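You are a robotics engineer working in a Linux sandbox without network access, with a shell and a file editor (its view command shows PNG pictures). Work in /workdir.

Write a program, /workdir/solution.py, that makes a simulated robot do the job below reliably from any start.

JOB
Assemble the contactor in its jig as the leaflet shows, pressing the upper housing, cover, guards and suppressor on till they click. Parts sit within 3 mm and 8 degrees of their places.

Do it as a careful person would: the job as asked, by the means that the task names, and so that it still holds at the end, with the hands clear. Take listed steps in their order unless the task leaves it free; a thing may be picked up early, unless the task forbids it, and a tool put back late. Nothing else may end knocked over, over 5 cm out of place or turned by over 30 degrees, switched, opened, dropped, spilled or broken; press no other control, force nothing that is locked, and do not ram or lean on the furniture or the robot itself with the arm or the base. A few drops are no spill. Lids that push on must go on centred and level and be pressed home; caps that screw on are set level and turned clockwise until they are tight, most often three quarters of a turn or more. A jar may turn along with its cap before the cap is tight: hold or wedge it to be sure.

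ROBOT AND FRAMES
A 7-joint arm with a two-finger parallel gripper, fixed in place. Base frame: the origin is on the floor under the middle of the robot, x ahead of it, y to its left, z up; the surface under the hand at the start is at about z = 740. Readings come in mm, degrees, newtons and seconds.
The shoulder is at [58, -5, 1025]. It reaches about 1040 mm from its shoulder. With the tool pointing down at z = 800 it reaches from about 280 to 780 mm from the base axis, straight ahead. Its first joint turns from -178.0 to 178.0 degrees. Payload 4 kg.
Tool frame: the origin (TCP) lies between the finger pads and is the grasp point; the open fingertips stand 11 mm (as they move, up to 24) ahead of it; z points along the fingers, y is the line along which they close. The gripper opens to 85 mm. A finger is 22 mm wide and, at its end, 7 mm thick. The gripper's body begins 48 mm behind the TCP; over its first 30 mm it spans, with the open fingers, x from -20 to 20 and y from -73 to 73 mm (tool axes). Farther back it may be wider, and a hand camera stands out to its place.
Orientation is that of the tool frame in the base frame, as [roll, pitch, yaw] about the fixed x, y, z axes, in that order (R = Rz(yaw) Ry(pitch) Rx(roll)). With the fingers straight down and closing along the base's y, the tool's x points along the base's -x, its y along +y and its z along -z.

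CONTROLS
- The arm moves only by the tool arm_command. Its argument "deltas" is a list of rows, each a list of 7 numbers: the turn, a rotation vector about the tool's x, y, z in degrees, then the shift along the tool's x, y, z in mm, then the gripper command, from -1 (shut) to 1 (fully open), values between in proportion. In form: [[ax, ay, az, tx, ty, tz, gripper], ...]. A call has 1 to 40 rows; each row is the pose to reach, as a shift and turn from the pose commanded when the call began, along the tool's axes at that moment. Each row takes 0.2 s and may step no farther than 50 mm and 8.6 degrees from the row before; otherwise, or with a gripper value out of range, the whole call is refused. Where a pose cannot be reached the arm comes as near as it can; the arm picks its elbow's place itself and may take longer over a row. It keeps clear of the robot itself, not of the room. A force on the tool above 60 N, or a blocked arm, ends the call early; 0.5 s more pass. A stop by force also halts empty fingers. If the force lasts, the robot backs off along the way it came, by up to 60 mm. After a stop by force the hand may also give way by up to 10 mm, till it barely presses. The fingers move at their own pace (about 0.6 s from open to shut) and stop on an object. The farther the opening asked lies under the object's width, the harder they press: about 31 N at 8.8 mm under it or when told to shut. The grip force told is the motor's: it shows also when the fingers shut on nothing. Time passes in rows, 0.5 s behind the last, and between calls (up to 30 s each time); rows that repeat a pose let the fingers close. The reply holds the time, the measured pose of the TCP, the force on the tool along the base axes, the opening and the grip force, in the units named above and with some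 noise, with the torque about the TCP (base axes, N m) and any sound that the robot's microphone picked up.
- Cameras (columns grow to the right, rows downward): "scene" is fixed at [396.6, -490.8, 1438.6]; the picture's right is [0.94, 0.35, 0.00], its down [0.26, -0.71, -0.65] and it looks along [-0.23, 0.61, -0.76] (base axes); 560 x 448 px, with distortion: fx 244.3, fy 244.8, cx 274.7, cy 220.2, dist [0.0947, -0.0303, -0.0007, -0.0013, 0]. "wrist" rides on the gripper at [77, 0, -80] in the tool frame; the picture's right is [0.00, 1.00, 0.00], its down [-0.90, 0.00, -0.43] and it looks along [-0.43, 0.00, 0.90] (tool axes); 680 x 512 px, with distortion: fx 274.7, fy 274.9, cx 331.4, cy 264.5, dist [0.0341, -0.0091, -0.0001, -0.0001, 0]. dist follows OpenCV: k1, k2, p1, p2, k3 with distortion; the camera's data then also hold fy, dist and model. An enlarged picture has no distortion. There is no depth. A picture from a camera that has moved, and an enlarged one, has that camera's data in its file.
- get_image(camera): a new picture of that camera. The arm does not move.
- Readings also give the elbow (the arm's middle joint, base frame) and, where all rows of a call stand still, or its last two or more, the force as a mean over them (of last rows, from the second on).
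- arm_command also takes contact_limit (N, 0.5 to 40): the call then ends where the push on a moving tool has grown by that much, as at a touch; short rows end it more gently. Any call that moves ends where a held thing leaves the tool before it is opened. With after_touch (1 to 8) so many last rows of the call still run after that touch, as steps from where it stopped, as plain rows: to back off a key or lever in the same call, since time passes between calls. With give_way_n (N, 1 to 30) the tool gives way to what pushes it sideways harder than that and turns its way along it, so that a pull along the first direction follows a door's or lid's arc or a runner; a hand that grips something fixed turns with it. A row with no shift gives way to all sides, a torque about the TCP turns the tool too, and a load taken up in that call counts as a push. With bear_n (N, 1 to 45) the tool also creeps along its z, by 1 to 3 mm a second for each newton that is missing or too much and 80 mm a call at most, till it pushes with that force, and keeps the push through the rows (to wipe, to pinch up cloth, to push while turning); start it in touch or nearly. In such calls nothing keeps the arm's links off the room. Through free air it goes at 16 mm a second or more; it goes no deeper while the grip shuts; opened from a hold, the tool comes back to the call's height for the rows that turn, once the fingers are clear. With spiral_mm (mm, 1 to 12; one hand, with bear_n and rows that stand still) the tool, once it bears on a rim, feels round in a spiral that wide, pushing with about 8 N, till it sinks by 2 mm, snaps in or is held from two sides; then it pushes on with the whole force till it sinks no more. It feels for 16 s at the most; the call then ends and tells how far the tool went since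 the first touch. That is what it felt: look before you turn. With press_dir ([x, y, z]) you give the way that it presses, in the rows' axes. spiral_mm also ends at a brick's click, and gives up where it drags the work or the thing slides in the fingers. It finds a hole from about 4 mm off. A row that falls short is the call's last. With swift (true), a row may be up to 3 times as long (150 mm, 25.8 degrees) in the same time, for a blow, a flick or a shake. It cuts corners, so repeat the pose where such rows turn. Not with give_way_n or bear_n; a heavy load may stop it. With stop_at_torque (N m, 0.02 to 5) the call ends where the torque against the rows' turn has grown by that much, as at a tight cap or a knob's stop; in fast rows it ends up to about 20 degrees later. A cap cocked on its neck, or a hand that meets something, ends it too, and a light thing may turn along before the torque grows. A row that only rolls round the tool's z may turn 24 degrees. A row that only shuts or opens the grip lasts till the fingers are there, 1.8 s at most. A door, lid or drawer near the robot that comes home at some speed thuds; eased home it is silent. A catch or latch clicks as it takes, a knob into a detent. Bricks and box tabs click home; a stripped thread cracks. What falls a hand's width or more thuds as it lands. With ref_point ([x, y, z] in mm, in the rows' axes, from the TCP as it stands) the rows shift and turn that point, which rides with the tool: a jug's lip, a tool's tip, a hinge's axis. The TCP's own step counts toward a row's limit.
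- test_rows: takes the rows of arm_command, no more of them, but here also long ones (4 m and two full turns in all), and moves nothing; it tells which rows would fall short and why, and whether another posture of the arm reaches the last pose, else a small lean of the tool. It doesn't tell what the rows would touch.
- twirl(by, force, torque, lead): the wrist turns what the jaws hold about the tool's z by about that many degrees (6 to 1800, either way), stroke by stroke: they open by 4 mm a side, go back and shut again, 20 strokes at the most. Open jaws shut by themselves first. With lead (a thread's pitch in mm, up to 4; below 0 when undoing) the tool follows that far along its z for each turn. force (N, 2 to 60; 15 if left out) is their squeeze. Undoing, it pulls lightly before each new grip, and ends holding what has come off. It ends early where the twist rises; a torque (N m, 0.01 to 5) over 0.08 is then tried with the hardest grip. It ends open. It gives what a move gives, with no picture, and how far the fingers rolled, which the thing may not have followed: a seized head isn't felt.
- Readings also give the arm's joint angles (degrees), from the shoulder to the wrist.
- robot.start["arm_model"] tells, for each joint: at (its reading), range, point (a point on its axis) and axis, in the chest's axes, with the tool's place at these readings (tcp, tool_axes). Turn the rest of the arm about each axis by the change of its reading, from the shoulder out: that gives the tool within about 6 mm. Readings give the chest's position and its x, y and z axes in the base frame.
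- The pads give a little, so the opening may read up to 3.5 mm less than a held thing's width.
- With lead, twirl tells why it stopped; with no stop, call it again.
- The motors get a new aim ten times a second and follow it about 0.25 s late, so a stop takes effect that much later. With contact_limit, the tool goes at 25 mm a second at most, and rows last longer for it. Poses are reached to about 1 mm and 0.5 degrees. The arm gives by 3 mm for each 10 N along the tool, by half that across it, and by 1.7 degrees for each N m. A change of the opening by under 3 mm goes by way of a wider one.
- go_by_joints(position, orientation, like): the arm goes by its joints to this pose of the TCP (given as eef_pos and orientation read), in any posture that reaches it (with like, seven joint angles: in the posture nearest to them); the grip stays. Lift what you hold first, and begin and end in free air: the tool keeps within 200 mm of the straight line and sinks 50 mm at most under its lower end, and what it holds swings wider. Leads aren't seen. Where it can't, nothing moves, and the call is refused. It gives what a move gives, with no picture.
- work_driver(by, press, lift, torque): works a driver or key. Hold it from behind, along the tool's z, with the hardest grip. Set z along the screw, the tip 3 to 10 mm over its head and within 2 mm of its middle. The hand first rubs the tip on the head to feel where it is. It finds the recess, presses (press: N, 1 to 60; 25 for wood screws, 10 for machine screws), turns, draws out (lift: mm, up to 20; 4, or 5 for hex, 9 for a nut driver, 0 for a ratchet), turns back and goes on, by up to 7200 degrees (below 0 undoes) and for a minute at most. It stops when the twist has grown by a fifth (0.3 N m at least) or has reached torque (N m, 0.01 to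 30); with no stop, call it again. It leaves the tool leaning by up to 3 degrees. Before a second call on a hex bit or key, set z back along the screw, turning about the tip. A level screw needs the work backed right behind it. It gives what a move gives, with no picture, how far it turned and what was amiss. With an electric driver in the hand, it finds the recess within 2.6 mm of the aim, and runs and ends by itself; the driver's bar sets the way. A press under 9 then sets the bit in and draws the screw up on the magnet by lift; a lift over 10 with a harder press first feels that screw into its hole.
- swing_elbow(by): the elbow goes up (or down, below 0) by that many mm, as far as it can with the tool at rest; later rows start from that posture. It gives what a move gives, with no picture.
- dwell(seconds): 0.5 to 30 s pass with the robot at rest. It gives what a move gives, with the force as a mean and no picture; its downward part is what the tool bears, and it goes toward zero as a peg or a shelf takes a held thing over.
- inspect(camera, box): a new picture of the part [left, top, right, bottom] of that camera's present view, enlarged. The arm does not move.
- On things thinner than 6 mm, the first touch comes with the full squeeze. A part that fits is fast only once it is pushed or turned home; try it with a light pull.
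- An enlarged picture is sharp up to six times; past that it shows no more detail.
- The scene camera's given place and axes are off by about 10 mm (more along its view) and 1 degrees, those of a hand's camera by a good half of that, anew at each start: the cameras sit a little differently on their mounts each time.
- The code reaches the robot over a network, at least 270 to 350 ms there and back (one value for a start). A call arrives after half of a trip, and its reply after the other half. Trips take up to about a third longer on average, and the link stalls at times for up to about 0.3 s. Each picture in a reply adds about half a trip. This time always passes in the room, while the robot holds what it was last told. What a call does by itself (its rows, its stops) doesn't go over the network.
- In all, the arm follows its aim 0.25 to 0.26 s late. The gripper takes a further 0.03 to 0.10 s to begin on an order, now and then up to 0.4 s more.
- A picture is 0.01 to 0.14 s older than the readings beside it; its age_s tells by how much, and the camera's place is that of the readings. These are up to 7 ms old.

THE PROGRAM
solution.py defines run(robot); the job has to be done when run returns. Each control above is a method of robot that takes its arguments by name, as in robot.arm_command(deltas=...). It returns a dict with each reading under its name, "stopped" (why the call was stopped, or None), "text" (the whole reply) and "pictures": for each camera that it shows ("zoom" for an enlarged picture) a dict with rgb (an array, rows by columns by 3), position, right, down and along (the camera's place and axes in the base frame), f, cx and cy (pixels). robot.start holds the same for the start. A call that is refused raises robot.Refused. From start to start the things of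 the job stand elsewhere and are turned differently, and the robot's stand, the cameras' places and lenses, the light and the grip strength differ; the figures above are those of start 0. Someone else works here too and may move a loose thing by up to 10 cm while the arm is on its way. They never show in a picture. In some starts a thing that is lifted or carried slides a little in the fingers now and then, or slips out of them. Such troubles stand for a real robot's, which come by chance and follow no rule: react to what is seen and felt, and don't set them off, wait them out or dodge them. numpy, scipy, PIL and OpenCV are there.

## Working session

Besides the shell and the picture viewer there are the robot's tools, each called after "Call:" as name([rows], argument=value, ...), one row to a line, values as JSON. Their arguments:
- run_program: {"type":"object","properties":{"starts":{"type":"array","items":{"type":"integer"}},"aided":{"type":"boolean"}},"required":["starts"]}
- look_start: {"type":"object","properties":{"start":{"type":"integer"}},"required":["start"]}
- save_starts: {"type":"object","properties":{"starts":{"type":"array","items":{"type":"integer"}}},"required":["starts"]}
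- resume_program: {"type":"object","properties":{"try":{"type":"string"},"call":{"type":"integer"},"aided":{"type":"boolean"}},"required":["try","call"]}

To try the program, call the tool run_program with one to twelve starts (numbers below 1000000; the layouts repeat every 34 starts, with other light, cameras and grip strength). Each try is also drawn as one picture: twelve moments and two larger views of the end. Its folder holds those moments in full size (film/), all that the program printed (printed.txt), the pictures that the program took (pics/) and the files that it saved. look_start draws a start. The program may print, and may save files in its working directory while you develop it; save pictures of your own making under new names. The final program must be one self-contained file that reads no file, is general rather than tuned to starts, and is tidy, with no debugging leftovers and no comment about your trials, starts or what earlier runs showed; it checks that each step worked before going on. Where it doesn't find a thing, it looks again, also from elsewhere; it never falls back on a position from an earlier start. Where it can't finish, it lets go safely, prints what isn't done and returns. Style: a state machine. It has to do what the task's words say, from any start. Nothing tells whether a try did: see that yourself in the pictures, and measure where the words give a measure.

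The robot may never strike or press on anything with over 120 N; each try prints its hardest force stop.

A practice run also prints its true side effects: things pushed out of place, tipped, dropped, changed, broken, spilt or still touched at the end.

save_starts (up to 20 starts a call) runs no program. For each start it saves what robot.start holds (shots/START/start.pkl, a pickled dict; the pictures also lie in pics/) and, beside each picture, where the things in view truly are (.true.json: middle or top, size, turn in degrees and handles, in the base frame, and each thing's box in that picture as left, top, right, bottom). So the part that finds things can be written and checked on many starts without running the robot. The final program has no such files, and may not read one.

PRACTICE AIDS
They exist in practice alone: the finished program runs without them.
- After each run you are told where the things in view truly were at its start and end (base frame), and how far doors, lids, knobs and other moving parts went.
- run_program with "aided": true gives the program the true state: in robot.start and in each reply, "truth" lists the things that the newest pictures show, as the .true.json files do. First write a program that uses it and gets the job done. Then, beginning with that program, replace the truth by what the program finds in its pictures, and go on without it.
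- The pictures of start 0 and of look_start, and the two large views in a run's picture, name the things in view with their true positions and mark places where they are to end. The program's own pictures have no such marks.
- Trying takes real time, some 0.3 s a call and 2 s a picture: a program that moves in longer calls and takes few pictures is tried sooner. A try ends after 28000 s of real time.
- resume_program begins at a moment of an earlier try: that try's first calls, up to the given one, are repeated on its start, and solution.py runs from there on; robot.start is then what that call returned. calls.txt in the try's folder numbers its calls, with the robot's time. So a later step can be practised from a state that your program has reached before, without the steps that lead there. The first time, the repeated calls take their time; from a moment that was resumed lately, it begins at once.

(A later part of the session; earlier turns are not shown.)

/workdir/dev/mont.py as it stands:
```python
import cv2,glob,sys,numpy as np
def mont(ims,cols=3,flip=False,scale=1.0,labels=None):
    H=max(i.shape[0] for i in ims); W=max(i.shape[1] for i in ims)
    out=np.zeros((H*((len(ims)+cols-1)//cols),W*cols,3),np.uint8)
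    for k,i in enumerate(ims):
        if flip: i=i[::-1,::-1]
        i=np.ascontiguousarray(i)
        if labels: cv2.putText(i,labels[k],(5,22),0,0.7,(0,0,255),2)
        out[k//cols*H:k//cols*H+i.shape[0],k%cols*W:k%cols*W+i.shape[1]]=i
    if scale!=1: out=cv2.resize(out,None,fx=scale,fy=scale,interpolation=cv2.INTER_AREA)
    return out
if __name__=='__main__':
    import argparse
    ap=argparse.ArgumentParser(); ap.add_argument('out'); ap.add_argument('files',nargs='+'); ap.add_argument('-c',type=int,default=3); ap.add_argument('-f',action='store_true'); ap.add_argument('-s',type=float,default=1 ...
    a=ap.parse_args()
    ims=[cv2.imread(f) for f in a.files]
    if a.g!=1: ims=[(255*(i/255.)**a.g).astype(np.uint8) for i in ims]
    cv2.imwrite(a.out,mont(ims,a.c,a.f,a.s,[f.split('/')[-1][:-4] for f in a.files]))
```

View /workdir/runs/007_start0/film.png

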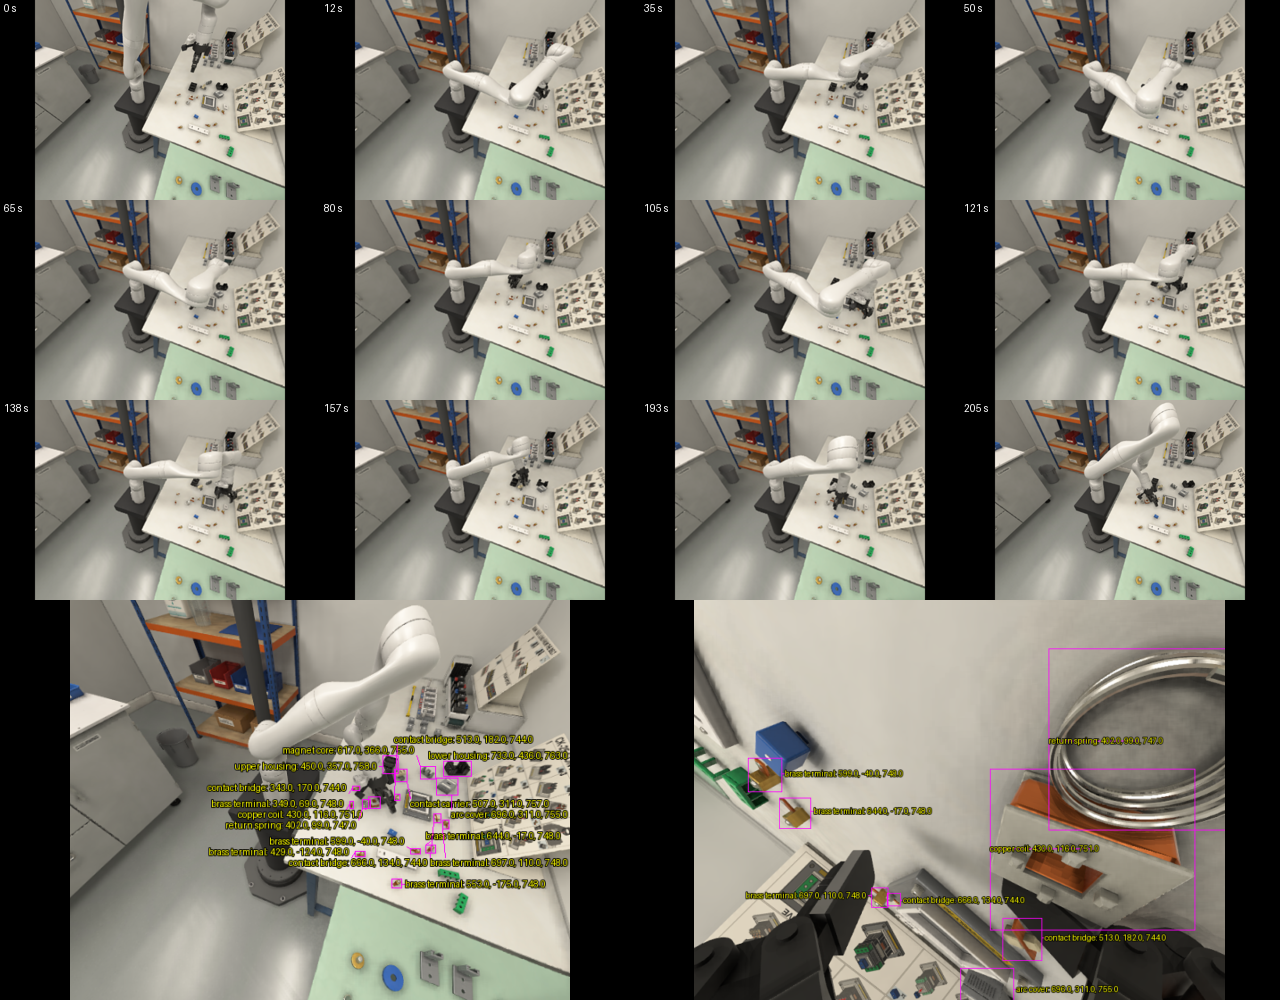

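```bash
cd /workdir; cat > dev/base.py <<'EOF'
import numpy as np, cv2, math, pickle
from scipy.spatial.transform import Rotation as Rot

def rpy2R(o): return Rot.from_euler('xyz', o, degrees=True).as_matrix()
def Rz(a):
    a=math.radians(a); c,s=math.cos(a),math.sin(a)
    return np.array([[c,-s,0],[s,c,0],[0,0,1.]])
def Ry(a):
    a=math.radians(a); c,s=math.cos(a),math.sin(a)
    return np.array([[c,0,s],[0,1,0],[-s,0,c]])
def Rx(a):
    a=math.radians(a); c,s=math.cos(a),math.sin(a)
    return np.array([[1,0,0],[0,c,-s],[0,s,c]])
DOWN=np.diag([1.,-1,-1])
def tool(yaw,pitch=0): return Rz(yaw)@DOWN@Ry(pitch)
def wrap(a): return (a+180)%360-180
class Arm:
    def __init__(s,robot):
        s.r=robot; s.take(robot.start); s.g=1.0
    def take(s,r):
        s.last=r; s.p=np.array(r['eef_pos'],float); s.R=rpy2R(r['orientation']); s.q=np.array(r['joint angles']); return r
    def home(s,p,yaw=None):
        az=math.degrees(math.atan2(p[1],p[0]-58)); yaw=az if yaw is None else yaw
        o=Rot.from_matrix(tool(yaw)).as_euler('xyz',degrees=True)
        return s.take(s.r.go_by_joints(position=[float(v) for v in p],orientation=[float(v) for v in o],like=[az,25,0,90,0,65,wrap(yaw-az)]))
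    def move(s,p,R=None,g=None,step=40,astep=8,hold=0,**kw):
        R=s.R if R is None else R; g=s.g if g is None else g
        p=np.array(p,float)
        az0=math.degrees(math.atan2(s.p[1],s.p[0]-58)); az1=math.degrees(math.atan2(p[1],p[0]-58))
        y0=math.degrees(math.atan2(s.R[1,1],s.R[0,1]))+90; y1=math.degrees(math.atan2(R[1,1],R[0,1]))+90
        y0=az0+wrap(y0-az0); y1=az1+wrap(y1-az1)
        T0=Rz(-y0)@s.R; T1=Rz(-y1)@R; rv=Rot.from_matrix(T0.T@T1).as_rotvec()
        d=s.R.T@(p-s.p)
        n=max(1,int(math.ceil(max(np.linalg.norm(d)/step,math.hypot(y1-y0,np.degrees(np.linalg.norm(rv)))/astep))))
        rows=[]
        for i in range(1,n+1):
            Ri=Rz(y0+(y1-y0)*i/n)@T0@Rot.from_rotvec(rv*i/n).as_matrix()
            rows.append(list(Rot.from_matrix(s.R.T@Ri).as_rotvec(degrees=True))+list(d*i/n)+[g])
        rows+= [rows[-1]]*hold
        s.g=g
        return s.take(s.r.arm_command(deltas=[[float(v) for v in x] for x in rows],**kw))
EOF
cat dev/base.py > solution.py; cat >> solution.py <<'EOF'
np.set_printoptions(precision=2,suppress=True,linewidth=200)
def run(robot):
    a=Arm(robot)
    r=a.home([500,0,1000]); print(r['text'])
    def rep(tag,p,R):
        print(tag,a.last['clock'],a.p-p,Rot.from_matrix(a.R@R.T).as_rotvec(degrees=True),a.q,a.last['elbow'],a.last['wrist_force'],a.last['stopped'])
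    for p,yaw,pitch in (([600,150,900],0,0),([600,150,900],100,0),([600,150,900],-100,0),([400,-200,850],-100,0),([750,200,850],30,0),([350,300,850],170,0),([600,150,870],0,0),([600,150,850],0,0),([601,150,850],0,0),([601,150.5,850],0,0),([850,0,900],0,20)):
        R=tool(yaw,pitch)
        a.move(p,R); rep('move ',p,R)
        a.take(robot.dwell(seconds=0.5)); rep(' dwell',p,R)
        a.take(robot.dwell(seconds=2)); rep(' dwell',p,R)
        a.move(p,R); rep(' again',p,R)
        a.move(p,R); rep(' again',p,R)
    print(a.last['text'])
    for g in (0.5,0,-0.5,-0.7,-0.8,-1): 
        r=a.move(a.p,a.R,g); print(g,r['gripper_width'],r['grip_force'],r['clock'])
EOF
python3 -c "
import json
for s in (0,34,1,35):
    print([(t['centre'],t['yaw']) for t in json.load(open(f'shots/{s}/pics/000_scene.true.json'))['things']][:6])
"
```

```text
[([681.0, 383.0, 763.0], -169.0), ([575.0, 402.0, 755.0], 48.0), ([459.0, 169.0, 751.0], 175.0), ([442.0, 103.0, 747.0], 30.0), ([534.0, 324.0, 757.0], -13.0), ([349.0, 69.0, 748.0], 99.0)]
[([681.0, 383.0, 763.0], -169.0), ([575.0, 401.0, 755.0], 48.0), ([459.0, 169.0, 751.0], 175.0), ([442.0, 103.0, 747.0], 30.0), ([534.0, 324.0, 757.0], -13.0), ([349.0, 69.0, 748.0], 99.0)]
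[([665.0, 61.0, 763.0], -90.0), ([583.0, 10.0, 755.0], 179.0), ([558.0, -254.0, 751.0], 56.0), ([647.0, 154.0, 747.0], 175.0), ([652.0, -63.0, 757.0], 9.0), ([537.0, -352.0, 748.0], -171.0)]
[([665.0, 61.0, 763.0], -90.0), ([583.0, 10.0, 755.0], 179.0), ([558.0, -254.0, 751.0], 56.0), ([647.0, 154.0, 747.0], 175.0), ([652.0, -63.0, 757.0], 9.0), ([537.0, -352.0, 748.0], -171.0)]
```

Call:
run_program(starts=[0], aided=true)

```text
start 0: the program ran to its end; ended at 123 s after 62 calls; force stops 0; side effects: none; picture: runs/008_start0/film.png
truly, at the start (base frame, mm): lower housing middle [681.0, 383.0, 763.0], turned -169.0 degrees; magnet core middle [575.0, 402.0, 755.0], turned 48.0 degrees; copper coil middle [459.0, 169.0, 751.0], turned 175.0 degrees; return spring middle [442.0, 103.0, 747.0], turned 30.0 degrees; contact carrier middle [534.0, 324.0, 757.0], turned -13.0 degrees; brass terminal middle [349.0, 69.0, 748.0], turned 99.0 degrees; brass terminal middle [429.0, -124.0, 748.0], turned 33.0 degrees; brass terminal middle [599.0, -40.0, 748.0], turned 5.0 degrees; brass terminal middle [644.0, -17.0, 748.0], turned 52.0 degrees; brass terminal middle [697.0, 110.0, 748.0], turned 106.0 degrees; brass terminal middle [553.0, -175.0, 748.0], turned 49.0 degrees; contact bridge middle [502.0, 196.0, 751.0], turned 82.0 degrees; contact bridge middle [352.0, 161.0, 751.0], turned 45.0 degrees; contact bridge middle [666.0, 134.0, 744.0], turned 102.0 degrees; upper housing middle [447.0, 288.0, 758.0], turned 86.0 degrees; arc cover middle [659.0, 279.0, 755.0], turned -132.0 degrees
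truly, at the end (base frame, mm): lower housing middle [681.0, 383.0, 763.0], turned -169.0 degrees; magnet core middle [575.0, 402.0, 755.0], turned 48.0 degrees; copper coil middle [459.0, 169.0, 751.0], turned 175.0 degrees; return spring middle [442.0, 103.0, 747.0], turned 30.0 degrees; contact carrier middle [534.0, 324.0, 757.0], turned -13.0 degrees; brass terminal middle [349.0, 69.0, 748.0], turned 99.0 degrees; brass terminal middle [429.0, -124.0, 748.0], turned 33.0 degrees; brass terminal middle [599.0, -40.0, 748.0], turned 5.0 degrees; brass terminal middle [644.0, -17.0, 748.0], turned 52.0 degrees; brass terminal middle [697.0, 110.0, 748.0], turned 106.0 degrees; brass terminal middle [553.0, -175.0, 748.0], turned 49.0 degrees; contact bridge middle [352.0, 161.0, 751.0], turned 45.0 degrees; contact bridge middle [666.0, 134.0, 744.0], turned 102.0 degrees; upper housing middle [447.0, 288.0, 758.0], turned 86.0 degrees; arc cover middle [659.0, 279.0, 755.0], turned -132.0 degrees; finger guard middle [729.0, -161.0, 749.0], turned -18.0 degrees
] [ 0.5 -0.2  0.1] [ 17.   44.2   3.4  77.9  -3.2  57.7 -12.8] [338.9, 83.4, 1324.0] [0.6, 0.5, -0.2] None
 dwell 93.5 [ 0.5  0.4 -0.4] [ 0.4 -0.2  0.1] [ 17.   44.2   3.4  77.9  -3.2  57.7 -12.8] [338.9, 83.4, 1324.0] [-0.4, 0.6, -0.3] None
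 dwell 96.4 [ 0.4  0.4 -0.4] [ 0.4 -0.2  0.1] [ 17.   44.2   3.4  77.9  -3.2  57.7 -12.8] [338.9, 83.4, 1324.0] [1.1, 0.0, -0.3] None
 again 97.5 [-0.8 -0.1 -0.4] [-0.2  0.1  0.1] [ 17.5  44.4   3.7  77.5  -2.8  58.3 -13.3] [343.0, 81.9, 1324.2] [0.0, -0.8, -0.2] None
 again 98.6 [-0.7  0.  -0.4] [-0.2  0.1  0.1] [ 17.5  44.4   3.7  77.5  -2.8  58.3 -13.2] [343.0, 81.9, 1324.2] [0.5, 0.4, 0.2] None
move  99.7 [ 0.4 -0.2 -0.4] [ 0.5 -0.2 -0.4] [ 17.1  44.2   3.5  77.9  -3.3  57.7 -13.2] [342.6, 79.1, 1325.9] [-0.7, -0.7, -0.1] None
 dwell 101.1 [ 0.3 -0.3 -0.4] [ 0.4 -0.2 -0.4] [ 17.1  44.2   3.5  77.9  -3.3  57.7 -13.2] [342.6, 79.1, 1325.9] [-0.8, -0.9, -0.5] None
 dwell 104.0 [ 0.3 -0.3 -0.4] [ 0.4 -0.2 -0.4] [ 17.1  44.2   3.5  77.9  -3.3  57.7 -13.2] [342.6, 79.1, 1325.9] [0.6, 0.3, 0.1] None
 again 105.1 [ 0.4 -0.2  0.5] [-0.2  0.1  0.1] [ 17.5  44.4   3.7  77.2  -2.8  58.6 -13.3] [344.6, 83.4, 1326.4] [0.2, -0.7, -0.2] None
 again 106.3 [ 0.5 -0.1  0.6] [-0.2  0.1  0.1] [ 17.5  44.4   3.7  77.2  -2.8  58.6 -13.3] [344.6, 83.4, 1326.4] [0.1, 0.2, 0.2] None
move  108.7 [ 1.5 -1.3  0.2] [0.38 0.4  0.04] [ 0.4 62.8  3.3 31.9 -3.8 65.8  1.6] [433.1, -1.5, 1216.9] [-0.6, -0.4, 1.9] None
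 dwell 110.1 [ 1.5 -1.4  0.2] [0.28 0.2  0.  ] [ 0.5 62.5  3.3 32.5 -3.8 65.2  1.5] [432.6, -0.9, 1218.6] [-0.1, -1.0, -0.4] None
 dwell 113.0 [ 1.5 -1.4  0.2] [0.28 0.2  0.  ] [ 0.5 62.5  3.3 32.5 -3.8 65.2  1.5] [432.6, -0.9, 1218.6] [0.1, 0.9, -1.0] None
 again 114.1 [-1.1  0.  -0.3] [ 0.  -0.5  0. ] [ 0.8 61.1  3.5 35.9 -3.5 62.6  1.3] [429.4, 2.0, 1227.9] [-0.1, -0.3, 0.0] None
 again 115.2 [ 0.   0.6 -0.8] [-0.19 -0.    0.03] [ 0.9 61.9  3.6 34.  -3.4 64.1  1.2] [431.2, 2.9, 1221.3] [-0.2, 0.9, -0.1] None
clock: 115.2
eef_pos: [850.0, 0.6, 899.2]
orientation: [179.8, -20.0, 0.1]
wrist_force: [-0.2, 0.9, -0.1]
wrist_torque: [0.01, 0.01, 0.01]
gripper_width: 85.2
grip_force: 0.1
joint angles: [0.9, 61.9, 3.6, 34.0, -3.4, 64.1, 1.2]
elbow: [431.2, 2.9, 1221.3]
joints allow a turn about the tool's z of: [190.0, -180.0]
chest position: [0.1, 0.1, 1024.8]
chest axes: [[1.0, 0.0, -0.0001], [0.0, 1.0, 0.0], [0.0001, 0.0, 1.0]]
0.5 64.4 0.6 116.5
0 42.6 0.3 117.7
-0.5 21.5 0.1 119.0
-0.7 12.5 0.5 120.3
-0.8 8.3 0.1 121.6
-1 0.0 25.0 122.9
```

```bash
cd /workdir; cat $(ls -d runs/* | tail -1)/printed.txt
```

```text
clock: 8.1
eef_pos: [499.8, 0.4, 1000.4]
orientation: [-179.9, 0.1, -0.1]
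wrist_force: [-0.1, 0.1, -0.4]
wrist_torque: [-0.02, -0.03, 0.02]
gripper_width: 85.2
grip_force: 0.0
joint angles: [-1.5, 20.3, -1.8, 90.1, 0.5, 69.7, -0.4]
elbow: [206.5, -9.1, 1420.0]
chest position: [0.1, 0.1, 1024.8]
chest axes: [[1.0, 0.0, 0.0], [0.0, 1.0, 0.0], [0.0, 0.0, 1.0]]
move  10.2 [-0.7 -0.5  0.2] [ 0.   0.2 -0.1] [ 14.   41.1  -2.4  73.9   1.7  65.3 -16.6] [327.8, 62.5, 1340.9] [0.1, 0.7, 0.1] None
 dwell 11.6 [-1.2 -0.8  0.7] [ 0.1  0.1 -0. ] [ 13.9  40.8  -2.5  74.3   1.6  64.9 -16.5] [330.2, 59.9, 1341.4] [0.0, -0.1, -0.9] None
 dwell 14.5 [-1.3 -1.   0.3] [ 0.1  0.1 -0. ] [ 13.9  40.9  -2.5  74.3   1.6  64.9 -16.5] [330.2, 59.9, 1341.4] [-0.1, 0.0, 0.0] None
 again 15.8 [ 0.4 -0.3  0. ] [-0.3 -0.1 -0. ] [ 14.3  41.1  -2.2  73.9   2.   65.  -16.9] [329.1, 62.8, 1340.8] [1.1, -0.2, 0.6] None
 again 16.9 [0.3 0.7 0.3] [ 0.1  0.1 -0.1] [ 14.   41.1  -2.5  73.9   1.6  65.1 -16.6] [327.8, 61.7, 1340.3] [0.4, 0.4, -0.8] None
move  20.4 [ 1.1 -0.4 -1.9] [-0.11 -0.53  0.1 ] [  1.5  43.9 -26.8  73.9  20.3  66.3  70.4] [349.3, 0.4, 1329.8] [-0.1, 0.1, -0.2] None
 dwell 21.8 [ 0.9  0.  -1.7] [-0.11 -0.53  0.  ] [  1.5  43.9 -26.8  73.9  20.2  66.3  70.2] [350.0, 2.6, 1329.7] [-0.3, 1.0, -0.4] None
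 dwell 24.7 [ 0.9  0.  -1.7] [-0.11 -0.53  0.  ] [  1.5  43.9 -26.8  73.9  20.2  66.3  70.2] [350.0, 2.6, 1329.7] [-0.5, 0.8, -0.2] None
 again 25.8 [-0.5  0.6  0.1] [0.18 0.13 0.  ] [  1.3  44.  -27.   73.3  19.7  67.3  70.6] [348.9, 0.5, 1328.2] [-0.3, -0.5, -0.5] None
 again 26.9 [ 0.  -0.6  0.3] [0.28 0.15 0.  ] [  1.2  44.1 -27.   73.3  19.7  67.3  70.7] [352.6, 1.4, 1330.0] [0.2, -0.7, 0.8] None
move  33.0 [0.4 0.3 0.2] [-0.21 -0.06  0.1 ] [  27.9   42.    23.3   74.7  -16.5   66.6 -103.4] [310.5, 129.3, 1337.1] [0.5, -0.6, 0.2] None
 dwell 34.4 [0.1 0.2 0.3] [-0.21 -0.06  0.3 ] [  27.9   41.9   23.2   74.7  -16.4   66.6 -103.3] [314.3, 130.5, 1334.7] [-0.1, 0.3, 0.6] None
 dwell 37.3 [0.1 0.2 0.2] [-0.21 -0.06  0.3 ] [  27.9   41.9   23.2   74.7  -16.4   66.6 -103.3] [314.3, 130.5, 1334.7] [0.0, -0.4, -0.3] None
 again 38.4 [0.1 0.2 0.3] [-0.21 -0.06 -0.2 ] [  28.    42.    23.3   74.7  -16.5   66.6 -103.7] [311.6, 126.5, 1334.3] [0.2, 0.1, -0.4] None
 again 39.5 [ 0.3 -0.4  0.2] [0.12 0.08 0.2 ] [  27.6   42.    23.    74.7  -16.7   66.7 -103.1] [312.9, 126.5, 1336.8] [-0.5, 0.3, 0.0] None
move  42.7 [-1.9 -0.8  0.5] [ 0.3  -0.05  0.2 ] [-13.6  27.9  24.  113.4 -16.8  42.1 -52.1] [250.6, -52.5, 1394.2] [0.1, 0.4, 0.8] None
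 dwell 44.1 [-1.9 -0.8  0.5] [0.12 0.08 0.2 ] [-13.3  28.   24.1 113.5 -16.7  42.  -52.4] [254.6, -52.4, 1393.2] [0.0, 0.9, -0.7] None
 dwell 47.0 [-1.9 -0.8  0.4] [0.12 0.08 0.2 ] [-13.3  28.   24.1 113.5 -16.7  42.  -52.3] [254.6, -52.4, 1393.2] [-0.3, 0.4, 0.4] None
 again 48.1 [0.  0.1 0.6] [ 0.02  0.1  -0.3 ] [-13.   28.1  24.3 113.2 -16.8  42.2 -53. ] [251.9, -49.7, 1396.8] [0.2, 0.1, -0.2] None
 again 49.2 [ 1.1  0.3 -0.7] [-0.33 -0.15  0.1 ] [-12.7  28.1  24.2 113.6 -16.7  41.3 -52.9] [251.8, -50.9, 1394.3] [0.1, 1.1, -0.2] None
move  53.8 [ 1.6  1.8 -1.5] [0. 0. 0.] [15.8 75.7 -5.9  9.2  5.8 95.2 13.3] [453.4, 103.8, 1131.4] [0.4, 0.2, -1.1] None
 dwell 55.2 [ 1.6  1.6 -1.2] [ 0.   0.  -0.1] [15.7 75.6 -5.9  9.4  5.7 95.1 13.2] [455.9, 101.9, 1129.5] [0.4, -0.4, -0.3] None
 dwell 58.1 [ 1.5  1.6 -1.3] [ 0.   0.  -0.1] [15.7 75.6 -5.9  9.4  5.7 95.1 13.2] [455.9, 101.9, 1129.5] [-0.2, 0.1, -0.1] None
 again 59.2 [-0.2  0.1  1.7] [ 0.   0.  -0.1] [15.5 74.3 -6.  11.8  5.8 94.  13.1] [450.7, 103.8, 1137.1] [-0.6, -0.3, -0.7] None
 again 60.4 [ 0.2 -1.  -0.7] [ 0.   0.  -0.1] [15.4 74.4 -6.  12.1  5.8 93.6 13.2] [452.9, 101.4, 1137.5] [-0.4, 0.3, 0.4] None
move  65.0 [-2.7 -1.   0.8] [-0.1   0.02  0.3 ] [ 18.   36.  -41.4 107.8  31.5  48.2  94.5] [296.3, 71.2, 1369.8] [-0.5, -0.1, 0.1] None
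 dwell 66.5 [-2.  -1.1  0.4] [-0.08  0.12  0.  ] [ 17.9  36.2 -41.4 107.6  31.4  48.3  94.6] [292.5, 69.9, 1365.4] [-0.7, 0.6, 0.0] None
 dwell 69.4 [-2.  -1.1  0.5] [-0.08  0.12  0.  ] [ 17.9  36.2 -41.4 107.6  31.4  48.3  94.6] [292.5, 69.9, 1365.4] [0.3, -0.1, -0.6] None
 again 70.5 [ 0.1 -0.5  0.5] [-0.08  0.12  0.  ] [ 17.8  36.3 -41.4 107.2  31.4  48.5  94.8] [297.5, 67.7, 1367.5] [0.0, -0.3, -0.5] None
 again 71.6 [-0.2 -0.7 -0.4] [ 0.57 -0.2   0.  ] [ 17.5  36.1 -41.4 108.   31.7  47.3  94.6] [297.1, 66.8, 1365.7] [-0.8, 0.3, 0.3] None
move  77.0 [1.  1.2 1.5] [-0.1 -0.   0.2] [ 17.6  42.9   3.7  76.1  -2.8  61.2 -13.2] [335.4, 82.2, 1335.6] [0.0, 1.7, -0.1] None
 dwell 78.4 [0.9 1.1 2. ] [-0.1 -0.1  0.3] [ 17.6  42.7   3.7  76.2  -2.7  61.  -13.2] [337.2, 82.3, 1334.8] [0.2, -0.1, -0.4] None
 dwell 81.3 [0.9 1.1 1.9] [-0.1 -0.1  0.3] [ 17.6  42.7   3.7  76.2  -2.7  61.  -13.2] [337.2, 82.3, 1334.8] [-0.4, -0.1, -0.7] None
 again 82.4 [ 0.7 -0.5  0.6] [-0.1 -0.1 -0.2] [ 17.5  42.8   3.8  76.5  -2.8  60.8 -13.5] [336.4, 82.9, 1331.8] [0.0, -0.2, 0.8] None
 again 83.5 [ 0.3  0.6 -0.5] [-0.3  0.3  0.3] [ 17.6  43.1   3.8  76.   -2.7  61.3 -13.2] [335.5, 76.8, 1332.2] [0.5, 0.0, -0.3] None
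move  84.6 [-1.3  0.6 -0.6] [ 0.5 -0.1 -0.4] [ 17.2  43.9   3.5  78.5  -3.4  57.4 -13.3] [341.2, 79.9, 1329.8] [0.3, 0.1, 0.3] None
 dwell 86.0 [-1.4  0.6 -0.5] [ 0.4 -0.2 -0.4] [ 17.2  43.9   3.5  78.5  -3.3  57.4 -13.3] [341.2, 79.9, 1329.8] [-0.1, 0.6, -0.2] None
 dwell 88.8 [-1.4  0.6 -0.6] [ 0.4 -0.2 -0.4] [ 17.2  43.9   3.5  78.5  -3.3  57.4 -13.3] [341.2, 79.9, 1329.8] [1.0, -0.7, -0.8] None
 again 89.9 [ 0.9 -0.6  0.2] [-0.2  0.1  0.1] [ 17.4  44.4   3.7  77.4  -2.8  58.5 -13.1] [343.6, 84.3, 1324.9] [-0.7, 0.0, -0.7] None
 again 91.0 [0.3 0.4 1.1] [-0.2  0.1  0.1] [ 17.5  44.3   3.7  77.4  -2.8  58.5 -13.3] [338.5, 82.9, 1323.8] [-0.5, 0.3, -0.1] None
move  92.1 [ 0.6  0.6 -0.1] [ 0.5 -0.2  0.1] [ 17.   44.2   3.4  77.9  -3.2  57.7 -12.8] [338.9, 83.4, 1324.0] [0.6, 0.5, -0.2] None
 dwell 93.5 [ 0.5  0.4 -0.4] [ 0.4 -0.2  0.1] [ 17.   44.2   3.4  77.9  -3.2  57.7 -12.8] [338.9, 83.4, 1324.0] [-0.4, 0.6, -0.3] None
 dwell 96.4 [ 0.4  0.4 -0.4] [ 0.4 -0.2  0.1] [ 17.   44.2   3.4  77.9  -3.2  57.7 -12.8] [338.9, 83.4, 1324.0] [1.1, 0.0, -0.3] None
 again 97.5 [-0.8 -0.1 -0.4] [-0.2  0.1  0.1] [ 17.5  44.4   3.7  77.5  -2.8  58.3 -13.3] [343.0, 81.9, 1324.2] [0.0, -0.8, -0.2] None
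 again 98.6 [-0.7  0.  -0.4] [-0.2  0.1  0.1] [ 17.5  44.4   3.7  77.5  -2.8  58.3 -13.2] [343.0, 81.9, 1324.2] [0.5, 0.4, 0.2] None
move  99.7 [ 0.4 -0.2 -0.4] [ 0.5 -0.2 -0.4] [ 17.1  44.2   3.5  77.9  -3.3  57.7 -13.2] [342.6, 79.1, 1325.9] [-0.7, -0.7, -0.1] None
 dwell 101.1 [ 0.3 -0.3 -0.4] [ 0.4 -0.2 -0.4] [ 17.1  44.2   3.5  77.9  -3.3  57.7 -13.2] [342.6, 79.1, 1325.9] [-0.8, -0.9, -0.5] None
 dwell 104.0 [ 0.3 -0.3 -0.4] [ 0.4 -0.2 -0.4] [ 17.1  44.2   3.5  77.9  -3.3  57.7 -13.2] [342.6, 79.1, 1325.9] [0.6, 0.3, 0.1] None
 again 105.1 [ 0.4 -0.2  0.5] [-0.2  0.1  0.1] [ 17.5  44.4   3.7  77.2  -2.8  58.6 -13.3] [344.6, 83.4, 1326.4] [0.2, -0.7, -0.2] None
 again 106.3 [ 0.5 -0.1  0.6] [-0.2  0.1  0.1] [ 17.5  44.4   3.7  77.2  -2.8  58.6 -13.3] [344.6, 83.4, 1326.4] [0.1, 0.2, 0.2] None
move  108.7 [ 1.5 -1.3  0.2] [0.38 0.4  0.04] [ 0.4 62.8  3.3 31.9 -3.8 65.8  1.6] [433.1, -1.5, 1216.9] [-0.6, -0.4, 1.9] None
 dwell 110.1 [ 1.5 -1.4  0.2] [0.28 0.2  0.  ] [ 0.5 62.5  3.3 32.5 -3.8 65.2  1.5] [432.6, -0.9, 1218.6] [-0.1, -1.0, -0.4] None
 dwell 113.0 [ 1.5 -1.4  0.2] [0.28 0.2  0.  ] [ 0.5 62.5  3.3 32.5 -3.8 65.2  1.5] [432.6, -0.9, 1218.6] [0.1, 0.9, -1.0] None
 again 114.1 [-1.1  0.  -0.3] [ 0.  -0.5  0. ] [ 0.8 61.1  3.5 35.9 -3.5 62.6  1.3] [429.4, 2.0, 1227.9] [-0.1, -0.3, 0.0] None
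 again 115.2 [ 0.   0.6 -0.8] [-0.19 -0.    0.03] [ 0.9 61.9  3.6 34.  -3.4 64.1  1.2] [431.2, 2.9, 1221.3] [-0.2, 0.9, -0.1] None
clock: 115.2
eef_pos: [850.0, 0.6, 899.2]
orientation: [179.8, -20.0, 0.1]
wrist_force: [-0.2, 0.9, -0.1]
wrist_torque: [0.01, 0.01, 0.01]
gripper_width: 85.2
grip_force: 0.1
joint angles: [0.9, 61.9, 3.6, 34.0, -3.4, 64.1, 1.2]
elbow: [431.2, 2.9, 1221.3]
joints allow a turn about the tool's z of: [190.0, -180.0]
chest position: [0.1, 0.1, 1024.8]
chest axes: [[1.0, 0.0, -0.0001], [0.0, 1.0, 0.0], [0.0001, 0.0, 1.0]]
0.5 64.4 0.6 116.5
0 42.6 0.3 117.7
-0.5 21.5 0.1 119.0
-0.7 12.5 0.5 120.3
-0.8 8.3 0.1 121.6
-1 0.0 25.0 122.9
```

```bash
cd /workdir; cat dev/base.py > solution.py; cat >> solution.py <<'EOF'
def look(a,robot,P,yaw,dist,size,tilt=0):
    az=math.degrees(math.atan2(P[1],P[0]-58))
    R=tool(yaw+az,tilt)
    C=np.array(P)-dist*(R@a.along)
    p=C-R@a.cam
    if np.hypot(p[0]-58,p[1])>700: 
        return None
    r=a.move(p,R,hold=2)
    if np.linalg.norm(a.p-p)>8: print('short',P,yaw,tilt,r['text'][:200])
    h=size/dist*275/2
    z=robot.inspect(camera='wrist',box=[int(331-h*1.33),int(264-h),int(331+h*1.33),int(264+h)])['pictures']['zoom']
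    return dict(z,eef_pos=r['eef_pos'],orientation=r['orientation'])
def run(robot):
    a=Arm(robot)
    w=robot.start['pictures']['wrist']
    a.cam=a.R.T@(w['position']-a.p); a.along=a.R.T@w['along']
    a.home([500,0,1000])
    items=[('jig',[590,165,748],130),('lower',[681,383,763],100),('core',[575,402,755],68),('coil',[459,169,751],68),('spring',[442,103,747],68),('carrier',[534,324,757],70),('terminal',[599,-40,748],68),('bridge',[502,196,751],68),('bridge2',[666,134,744],68),('upper',[447,288,758],110),('cover',[659,279,755],90),('guard',[729,-161,749],70),('supp',[515,-5,748],70)]
    out=[]
    for n,P,sz in items:
        for yaw,tilt in ((0,25),(-135,0),(-135,-25),(-45,-25),(45,-25),(135,-25)):
            z=look(a,robot,P,yaw,200 if tilt>=0 else 250,sz,tilt)
            if z is not None:
                z['name']=n; out.append(z)
    pickle.dump(out,open('views.pkl','wb'))
EOF
python3 - <<'EOF'
import sys; sys.path.insert(0,'/workdir/dev')
from base import *
for t in (25,0,-25):
    R=tool(0,t); print(t,R@np.array([-.43,0,.903]), -250*R@np.array([-.43,0,.903])-R@np.array([77,0,-80]))
EOF
```

```text
25 [-0.00808806  0.         -1.00012178] [-33.95422414   0.         144.98421694]
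0 [-0.43   0.    -0.903] [ 30.5    0.   145.75]
-25 [-0.77133664  0.         -0.63667008] [ 89.23899915   0.         119.20450298]
```

Call:
run_program(starts=[0], aided=true)

```text
start 0: the program ran to its end; ended at 286 s after 139 calls; force stops 0; side effects: none; picture: runs/009_start0/film.png
truly, at the start (base frame, mm): lower housing middle [681.0, 383.0, 763.0], turned -169.0 degrees; magnet core middle [575.0, 402.0, 755.0], turned 48.0 degrees; copper coil middle [459.0, 169.0, 751.0], turned 175.0 degrees; return spring middle [442.0, 103.0, 747.0], turned 30.0 degrees; contact carrier middle [534.0, 324.0, 757.0], turned -13.0 degrees; brass terminal middle [349.0, 69.0, 748.0], turned 99.0 degrees; brass terminal middle [429.0, -124.0, 748.0], turned 33.0 degrees; brass terminal middle [599.0, -40.0, 748.0], turned 5.0 degrees; brass terminal middle [644.0, -17.0, 748.0], turned 52.0 degrees; brass terminal middle [697.0, 110.0, 748.0], turned 106.0 degrees; brass terminal middle [553.0, -175.0, 748.0], turned 49.0 degrees; contact bridge middle [502.0, 196.0, 751.0], turned 82.0 degrees; contact bridge middle [352.0, 161.0, 751.0], turned 45.0 degrees; contact bridge middle [666.0, 134.0, 744.0], turned 102.0 degrees; upper housing middle [447.0, 288.0, 758.0], turned 86.0 degrees; arc cover middle [659.0, 279.0, 755.0], turned -132.0 degrees
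truly, at the end (base frame, mm): lower housing middle [681.0, 383.0, 763.0], turned -169.0 degrees; copper coil middle [459.0, 169.0, 751.0], turned 175.0 degrees; return spring middle [442.0, 103.0, 747.0], turned 30.0 degrees; brass terminal middle [349.0, 69.0, 748.0], turned 99.0 degrees; brass terminal middle [429.0, -124.0, 748.0], turned 33.0 degrees; brass terminal middle [599.0, -40.0, 748.0], turned 5.0 degrees; brass terminal middle [644.0, -17.0, 748.0], turned 52.0 degrees; brass terminal middle [697.0, 110.0, 748.0], turned 106.0 degrees; brass terminal middle [553.0, -175.0, 748.0], turned 49.0 degrees; contact bridge middle [502.0, 196.0, 751.0], turned 82.0 degrees; contact bridge middle [352.0, 161.0, 751.0], turned 45.0 degrees; finger guard middle [729.0, -161.0, 749.0], turned -18.0 degrees; finger guard middle [700.0, -86.0, 749.0], turned -83.0 degrees; surge suppressor middle [519.0, -2.0, 750.0], turned -16.0 degrees; leaflet middle [874.0, 195.0, 873.0], turned -90.0 degrees; clamp jaw middle [652.0, -346.0, 767.0], turned -87.0 degrees
62.1
eef_pos: [618.5, -51.9, 867.0]
orientation: [179.9, 24.8, 15.4]
wrist_force: [-0.8, 0.0, -1.0]
wrist_torque: [-0.07, -0.03, 0.01]
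gripper_width: 85.2
grip_force: 0.2
joint angles: [-16.3,
short [502, 196, 751] 45 -25 clock: 182.0
eef_pos: [539.1, 262.2, 870.4]
orientation: [179.7, 24.8, 55.5]
wrist_force: [0.7, 0.1, 0.7]
wrist_torque: [0.03, 0.03, -0.01]
gripper_width: 85.2
grip_force: 0.1
joint angles: [15.4, 76.
short [502, 196, 751] 135 -25 clock: 183.6
eef_pos: [532.8, 260.5, 869.9]
orientation: [179.3, 24.4, 58.9]
wrist_force: [0.5, -0.1, 0.0]
wrist_torque: [0.02, 0.05, 0.01]
gripper_width: 85.2
grip_force: 0.1
joint angles: [14.3, 76.
short [666, 134, 744] -45 -25 clock: 199.4
eef_pos: [710.1, 79.3, 861.4]
orientation: [-179.9, 25.0, -55.0]
wrist_force: [0.2, -0.5, 0.4]
wrist_torque: [0.02, 0.02, -0.03]
gripper_width: 85.2
grip_force: 0.0
joint angles: [-2.3, 8
short [666, 134, 744] 45 -25 clock: 201.3
eef_pos: [709.4, 80.9, 861.2]
orientation: [-179.6, 24.9, -53.5]
wrist_force: [-0.1, 0.1, 0.4]
wrist_torque: [-0.01, -0.03, -0.04]
gripper_width: 85.2
grip_force: 0.0
joint angles: [-1.4,
short [666, 134, 744] 135 -25 clock: 203.6
eef_pos: [704.8, 82.9, 861.2]
orientation: [-179.3, 24.7, -49.8]
wrist_force: [-0.6, -0.6, -0.2]
wrist_torque: [0.0, 0.0, 0.0]
gripper_width: 85.2
grip_force: 0.1
joint angles: [-0.8, 81.
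short [447, 288, 758] 45 -25 clock: 224.8
eef_pos: [469.3, 359.6, 877.3]
orientation: [179.5, 24.8, 67.7]
wrist_force: [-0.4, 0.1, -0.1]
wrist_torque: [0.0, -0.04, -0.01]
gripper_width: 85.2
grip_force: 0.1
joint angles: [28.0, 7
short [447, 288, 758] 135 -25 clock: 226.5
eef_pos: [463.4, 357.3, 876.6]
orientation: [179.5, 24.7, 71.4]
wrist_force: [-0.3, -0.3, -0.1]
wrist_torque: [0.0, -0.01, 0.0]
gripper_width: 85.2
grip_force: 0.1
joint angles: [27.3, 75
short [659, 279, 755] 135 -25 clock: 244.6
eef_pos: [605.2, 242.2, 872.5]
orientation: [-179.6, 24.9, 5.8]
wrist_force: [0.4, 0.0, 0.1]
wrist_torque: [0.02, -0.02, -0.04]
gripper_width: 85.2
grip_force: 0.0
joint angles: [19.5, 76
short [729, -161, 749] 135 -25 clock: 261.5
eef_pos: [660.8, -166.0, 867.2]
orientation: [-179.8, 24.8, -57.2]
wrist_force: [0.2, -0.3, 0.6]
wrist_torque: [0.01, 0.01, -0.04]
gripper_width: 85.2
grip_force: 0.0
joint angles: [-22.3
short [515, -5, 748] 135 -25 clock: 284.7
eef_pos: [575.2, 58.9, 866.7]
orientation: [179.9, 24.4, 44.1]
wrist_force: [0.3, 0.2, -0.4]
wrist_torque: [0.01, 0.01, 0.0]
gripper_width: 85.2
grip_force: 0.1
joint angles: [-10.7, 76.9
```

```bash
cd /workdir; cat > dev/t1.py <<'EOF'
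import sys; sys.path.insert(0,'dev')
from base import *
from mont import mont
V=pickle.load(open('runs/009_start0/views.pkl','rb'))
names=sys.argv[1].split(',')
g=float(sys.argv[2]) if len(sys.argv)>2 else 1
idx=[i for i,v in enumerate(V) if v['name'] in names]
cv2.imwrite('pics/m.png',mont([(255*(V[i]['rgb'][...,::-1]/255.)**g).astype(np.uint8) for i in idx],3,labels=[str(i) for i in idx]))
EOF
python3 dev/t1.py jig,lower 0.6
```

```text
(no output)
```

View /workdir/pics/m.png

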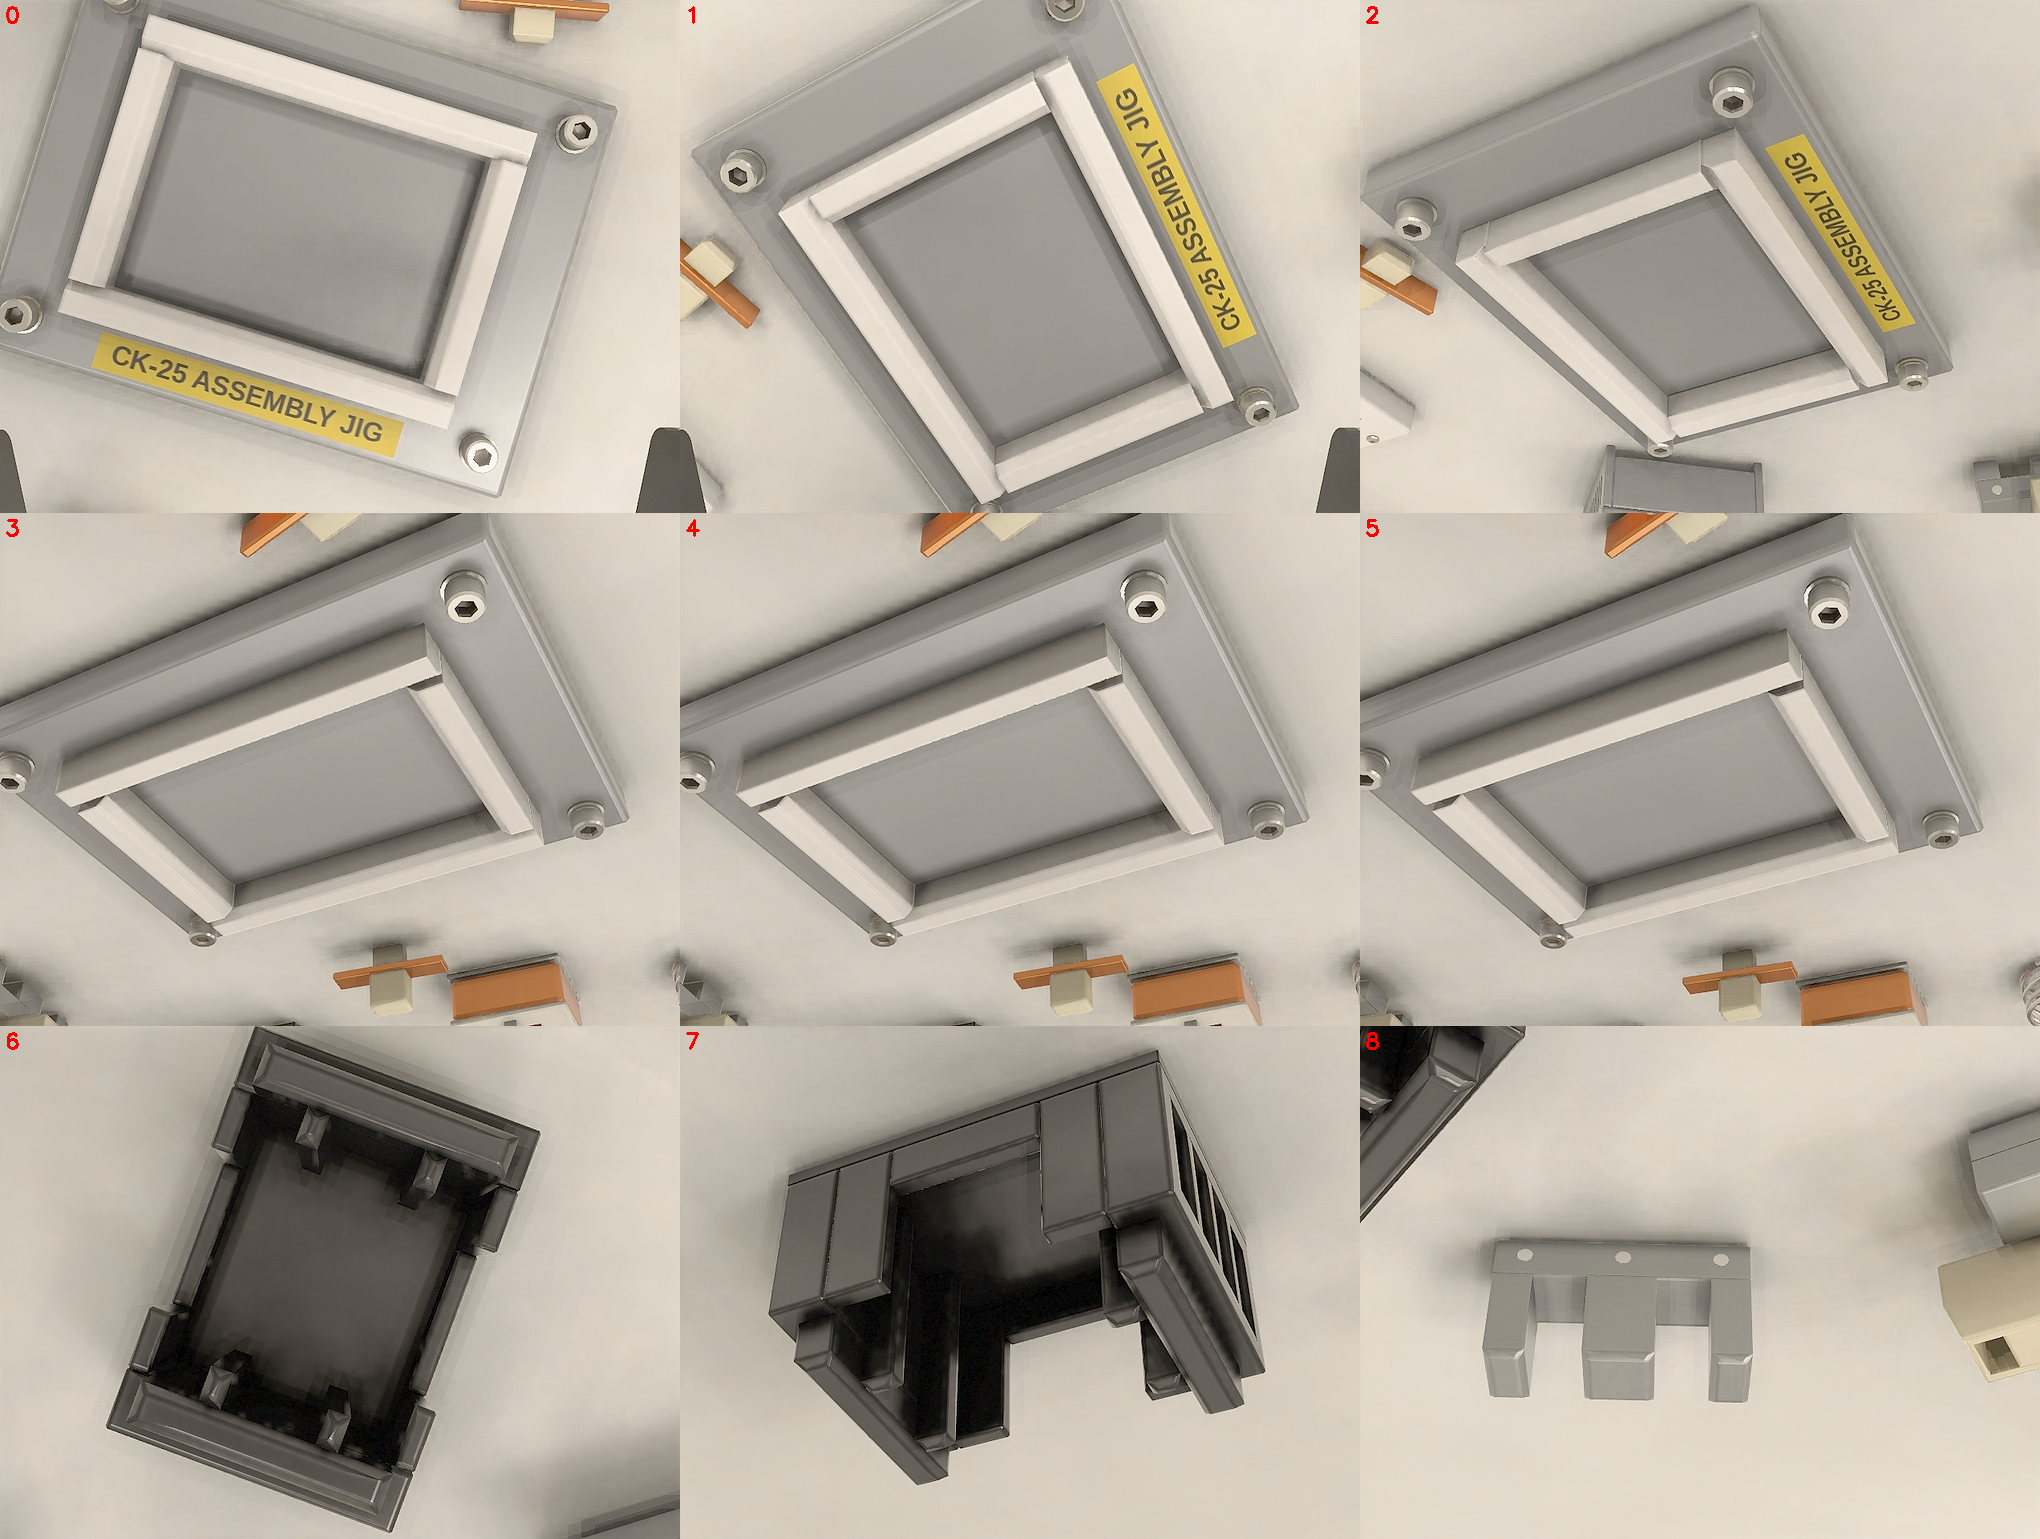

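```bash
cd /workdir; cat > dev/t1.py <<'EOF'
import sys; sys.path.insert(0,'dev')
from base import *
from mont import mont
V=pickle.load(open('runs/009_start0/views.pkl','rb'))
if len(sys.argv)==1:
    for i,v in enumerate(V): print(i,v['name'],np.round(v['along'],2),end='; ')
    sys.exit()
idx=[int(i) for i in sys.argv[1].split(',')]
g=float(sys.argv[2]) if len(sys.argv)>2 else 1
cv2.imwrite('pics/m.png',mont([(255*(V[i]['rgb'][...,::-1]/255.)**g).astype(np.uint8) for i in idx],4,labels=[str(i) for i in idx],scale=0.75))
EOF
python3 dev/t1.py
```

```text
0 jig [-0. -0. -1.]; 1 jig [ 0.2   0.38 -0.9 ]; 2 jig [ 0.36  0.68 -0.64]; 3 jig [-0.68  0.37 -0.64]; 4 jig [-0.68  0.37 -0.64]; 5 jig [-0.68  0.35 -0.64]; 6 lower [-0.01 -0.   -1.  ]; 7 lower [ 0.18  0.75 -0.63]; 8 lower [-0.58  0.51 -0.64]; 9 core [-0.01 -0.01 -1.  ]; 10 core [ 0.06  0.43 -0.9 ]; 11 core [ 0.09  0.77 -0.63]; 12 core [ 0.77 -0.1  -0.63]; 13 coil [-0.01 -0.   -1.  ]; 14 coil [ 0.16  0.4  -0.9 ]; 15 coil [ 0.29  0.72 -0.63]; 16 coil [-0.71  0.29 -0.64]; 17 coil [-0.3  -0.71 -0.64]; 18 coil [ 0.72 -0.29 -0.63]; 19 spring [-0.01 -0.   -1.  ]; 20 spring [ 0.21  0.37 -0.9 ]; 21 spring [ 0.38  0.67 -0.64]; 22 spring [-0.67  0.39 -0.64]; 23 spring [-0.38 -0.67 -0.64]; 24 spring [ 0.01 -0.77 -0.63]; 25 carrier [-0. -0. -1.]; 26 carrier [ 0.08  0.42 -0.9 ]; 27 carrier [ 0.14  0.76 -0.63]; 28 carrier [-0.72  0.25 -0.64]; 29 carrier [-0.73  0.24 -0.64]; 30 carrier [-0.73  0.19 -0.65]; 31 terminal [-0.01  0.   -1.  ]; 32 terminal [ 0.33  0.28 -0.9 ]; 33 terminal [ 0.58  0.5  -0.64]; 34 terminal [-0.5   0.59 -0.63]; 35 terminal [-0.61  0.47 -0.64]; 36 terminal [-0.74 -0.2  -0.64]; 37 bridge [-0.01 -0.   -1.  ]; 38 bridge [ 0.16  0.4  -0.9 ]; 39 bridge [ 0.28  0.72 -0.64]; 40 bridge [-0.72  0.28 -0.63]; 41 bridge [-0.43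 -0.64 -0.64]; 42 bridge [-0.39 -0.66 -0.64]; 43 bridge2 [-0.01 -0.   -1.  ]; 44 bridge2 [ 0.23  0.37 -0.9 ]; 45 bridge2 [ 0.42  0.65 -0.63]; 46 bridge2 [-0.44  0.63 -0.64]; 47 bridge2 [-0.45  0.62 -0.64]; 48 bridge2 [-0.49  0.59 -0.64]; 49 upper [-0.   -0.01 -1.  ]; 50 upper [ 0.06  0.43 -0.9 ]; 51 upper [ 0.11  0.76 -0.64]; 52 upper [-0.76  0.12 -0.63]; 53 upper [-0.29 -0.71 -0.64]; 54 upper [-0.24 -0.73 -0.64]; 55 cover [-0.01 -0.   -1.  ]; 56 cover [ 0.15  0.41 -0.9 ]; 57 cover [ 0.27  0.72 -0.63]; 58 cover [-0.77 -0.07 -0.64]; 59 guard [-0.01 -0.   -1.  ]; 60 guard [ 0.37  0.23 -0.9 ]; 61 guard [ 0.66  0.4  -0.64]; 62 guard [-0.41  0.65 -0.64]; 63 supp [-0.01 -0.   -1.  ]; 64 supp [ 0.31  0.3  -0.9 ]; 65 supp [ 0.55  0.54 -0.63]; 66 supp [-0.54  0.55 -0.63]; 67 supp [-0.55 -0.53 -0.64]; 68 supp [-0.55 -0.53 -0.64]; 
```

```bash
cd /workdir; python3 dev/t1.py 9,11,12,13,15,16,19,21,25,27,28,26,31,33,34,36 0.8; cp pics/m.png pics/m1.png; python3 dev/t1.py 37,39,40,43,45,49,51,52,55,57,58,59,61,62,63,65 0.7
```

```text
(no output)
```

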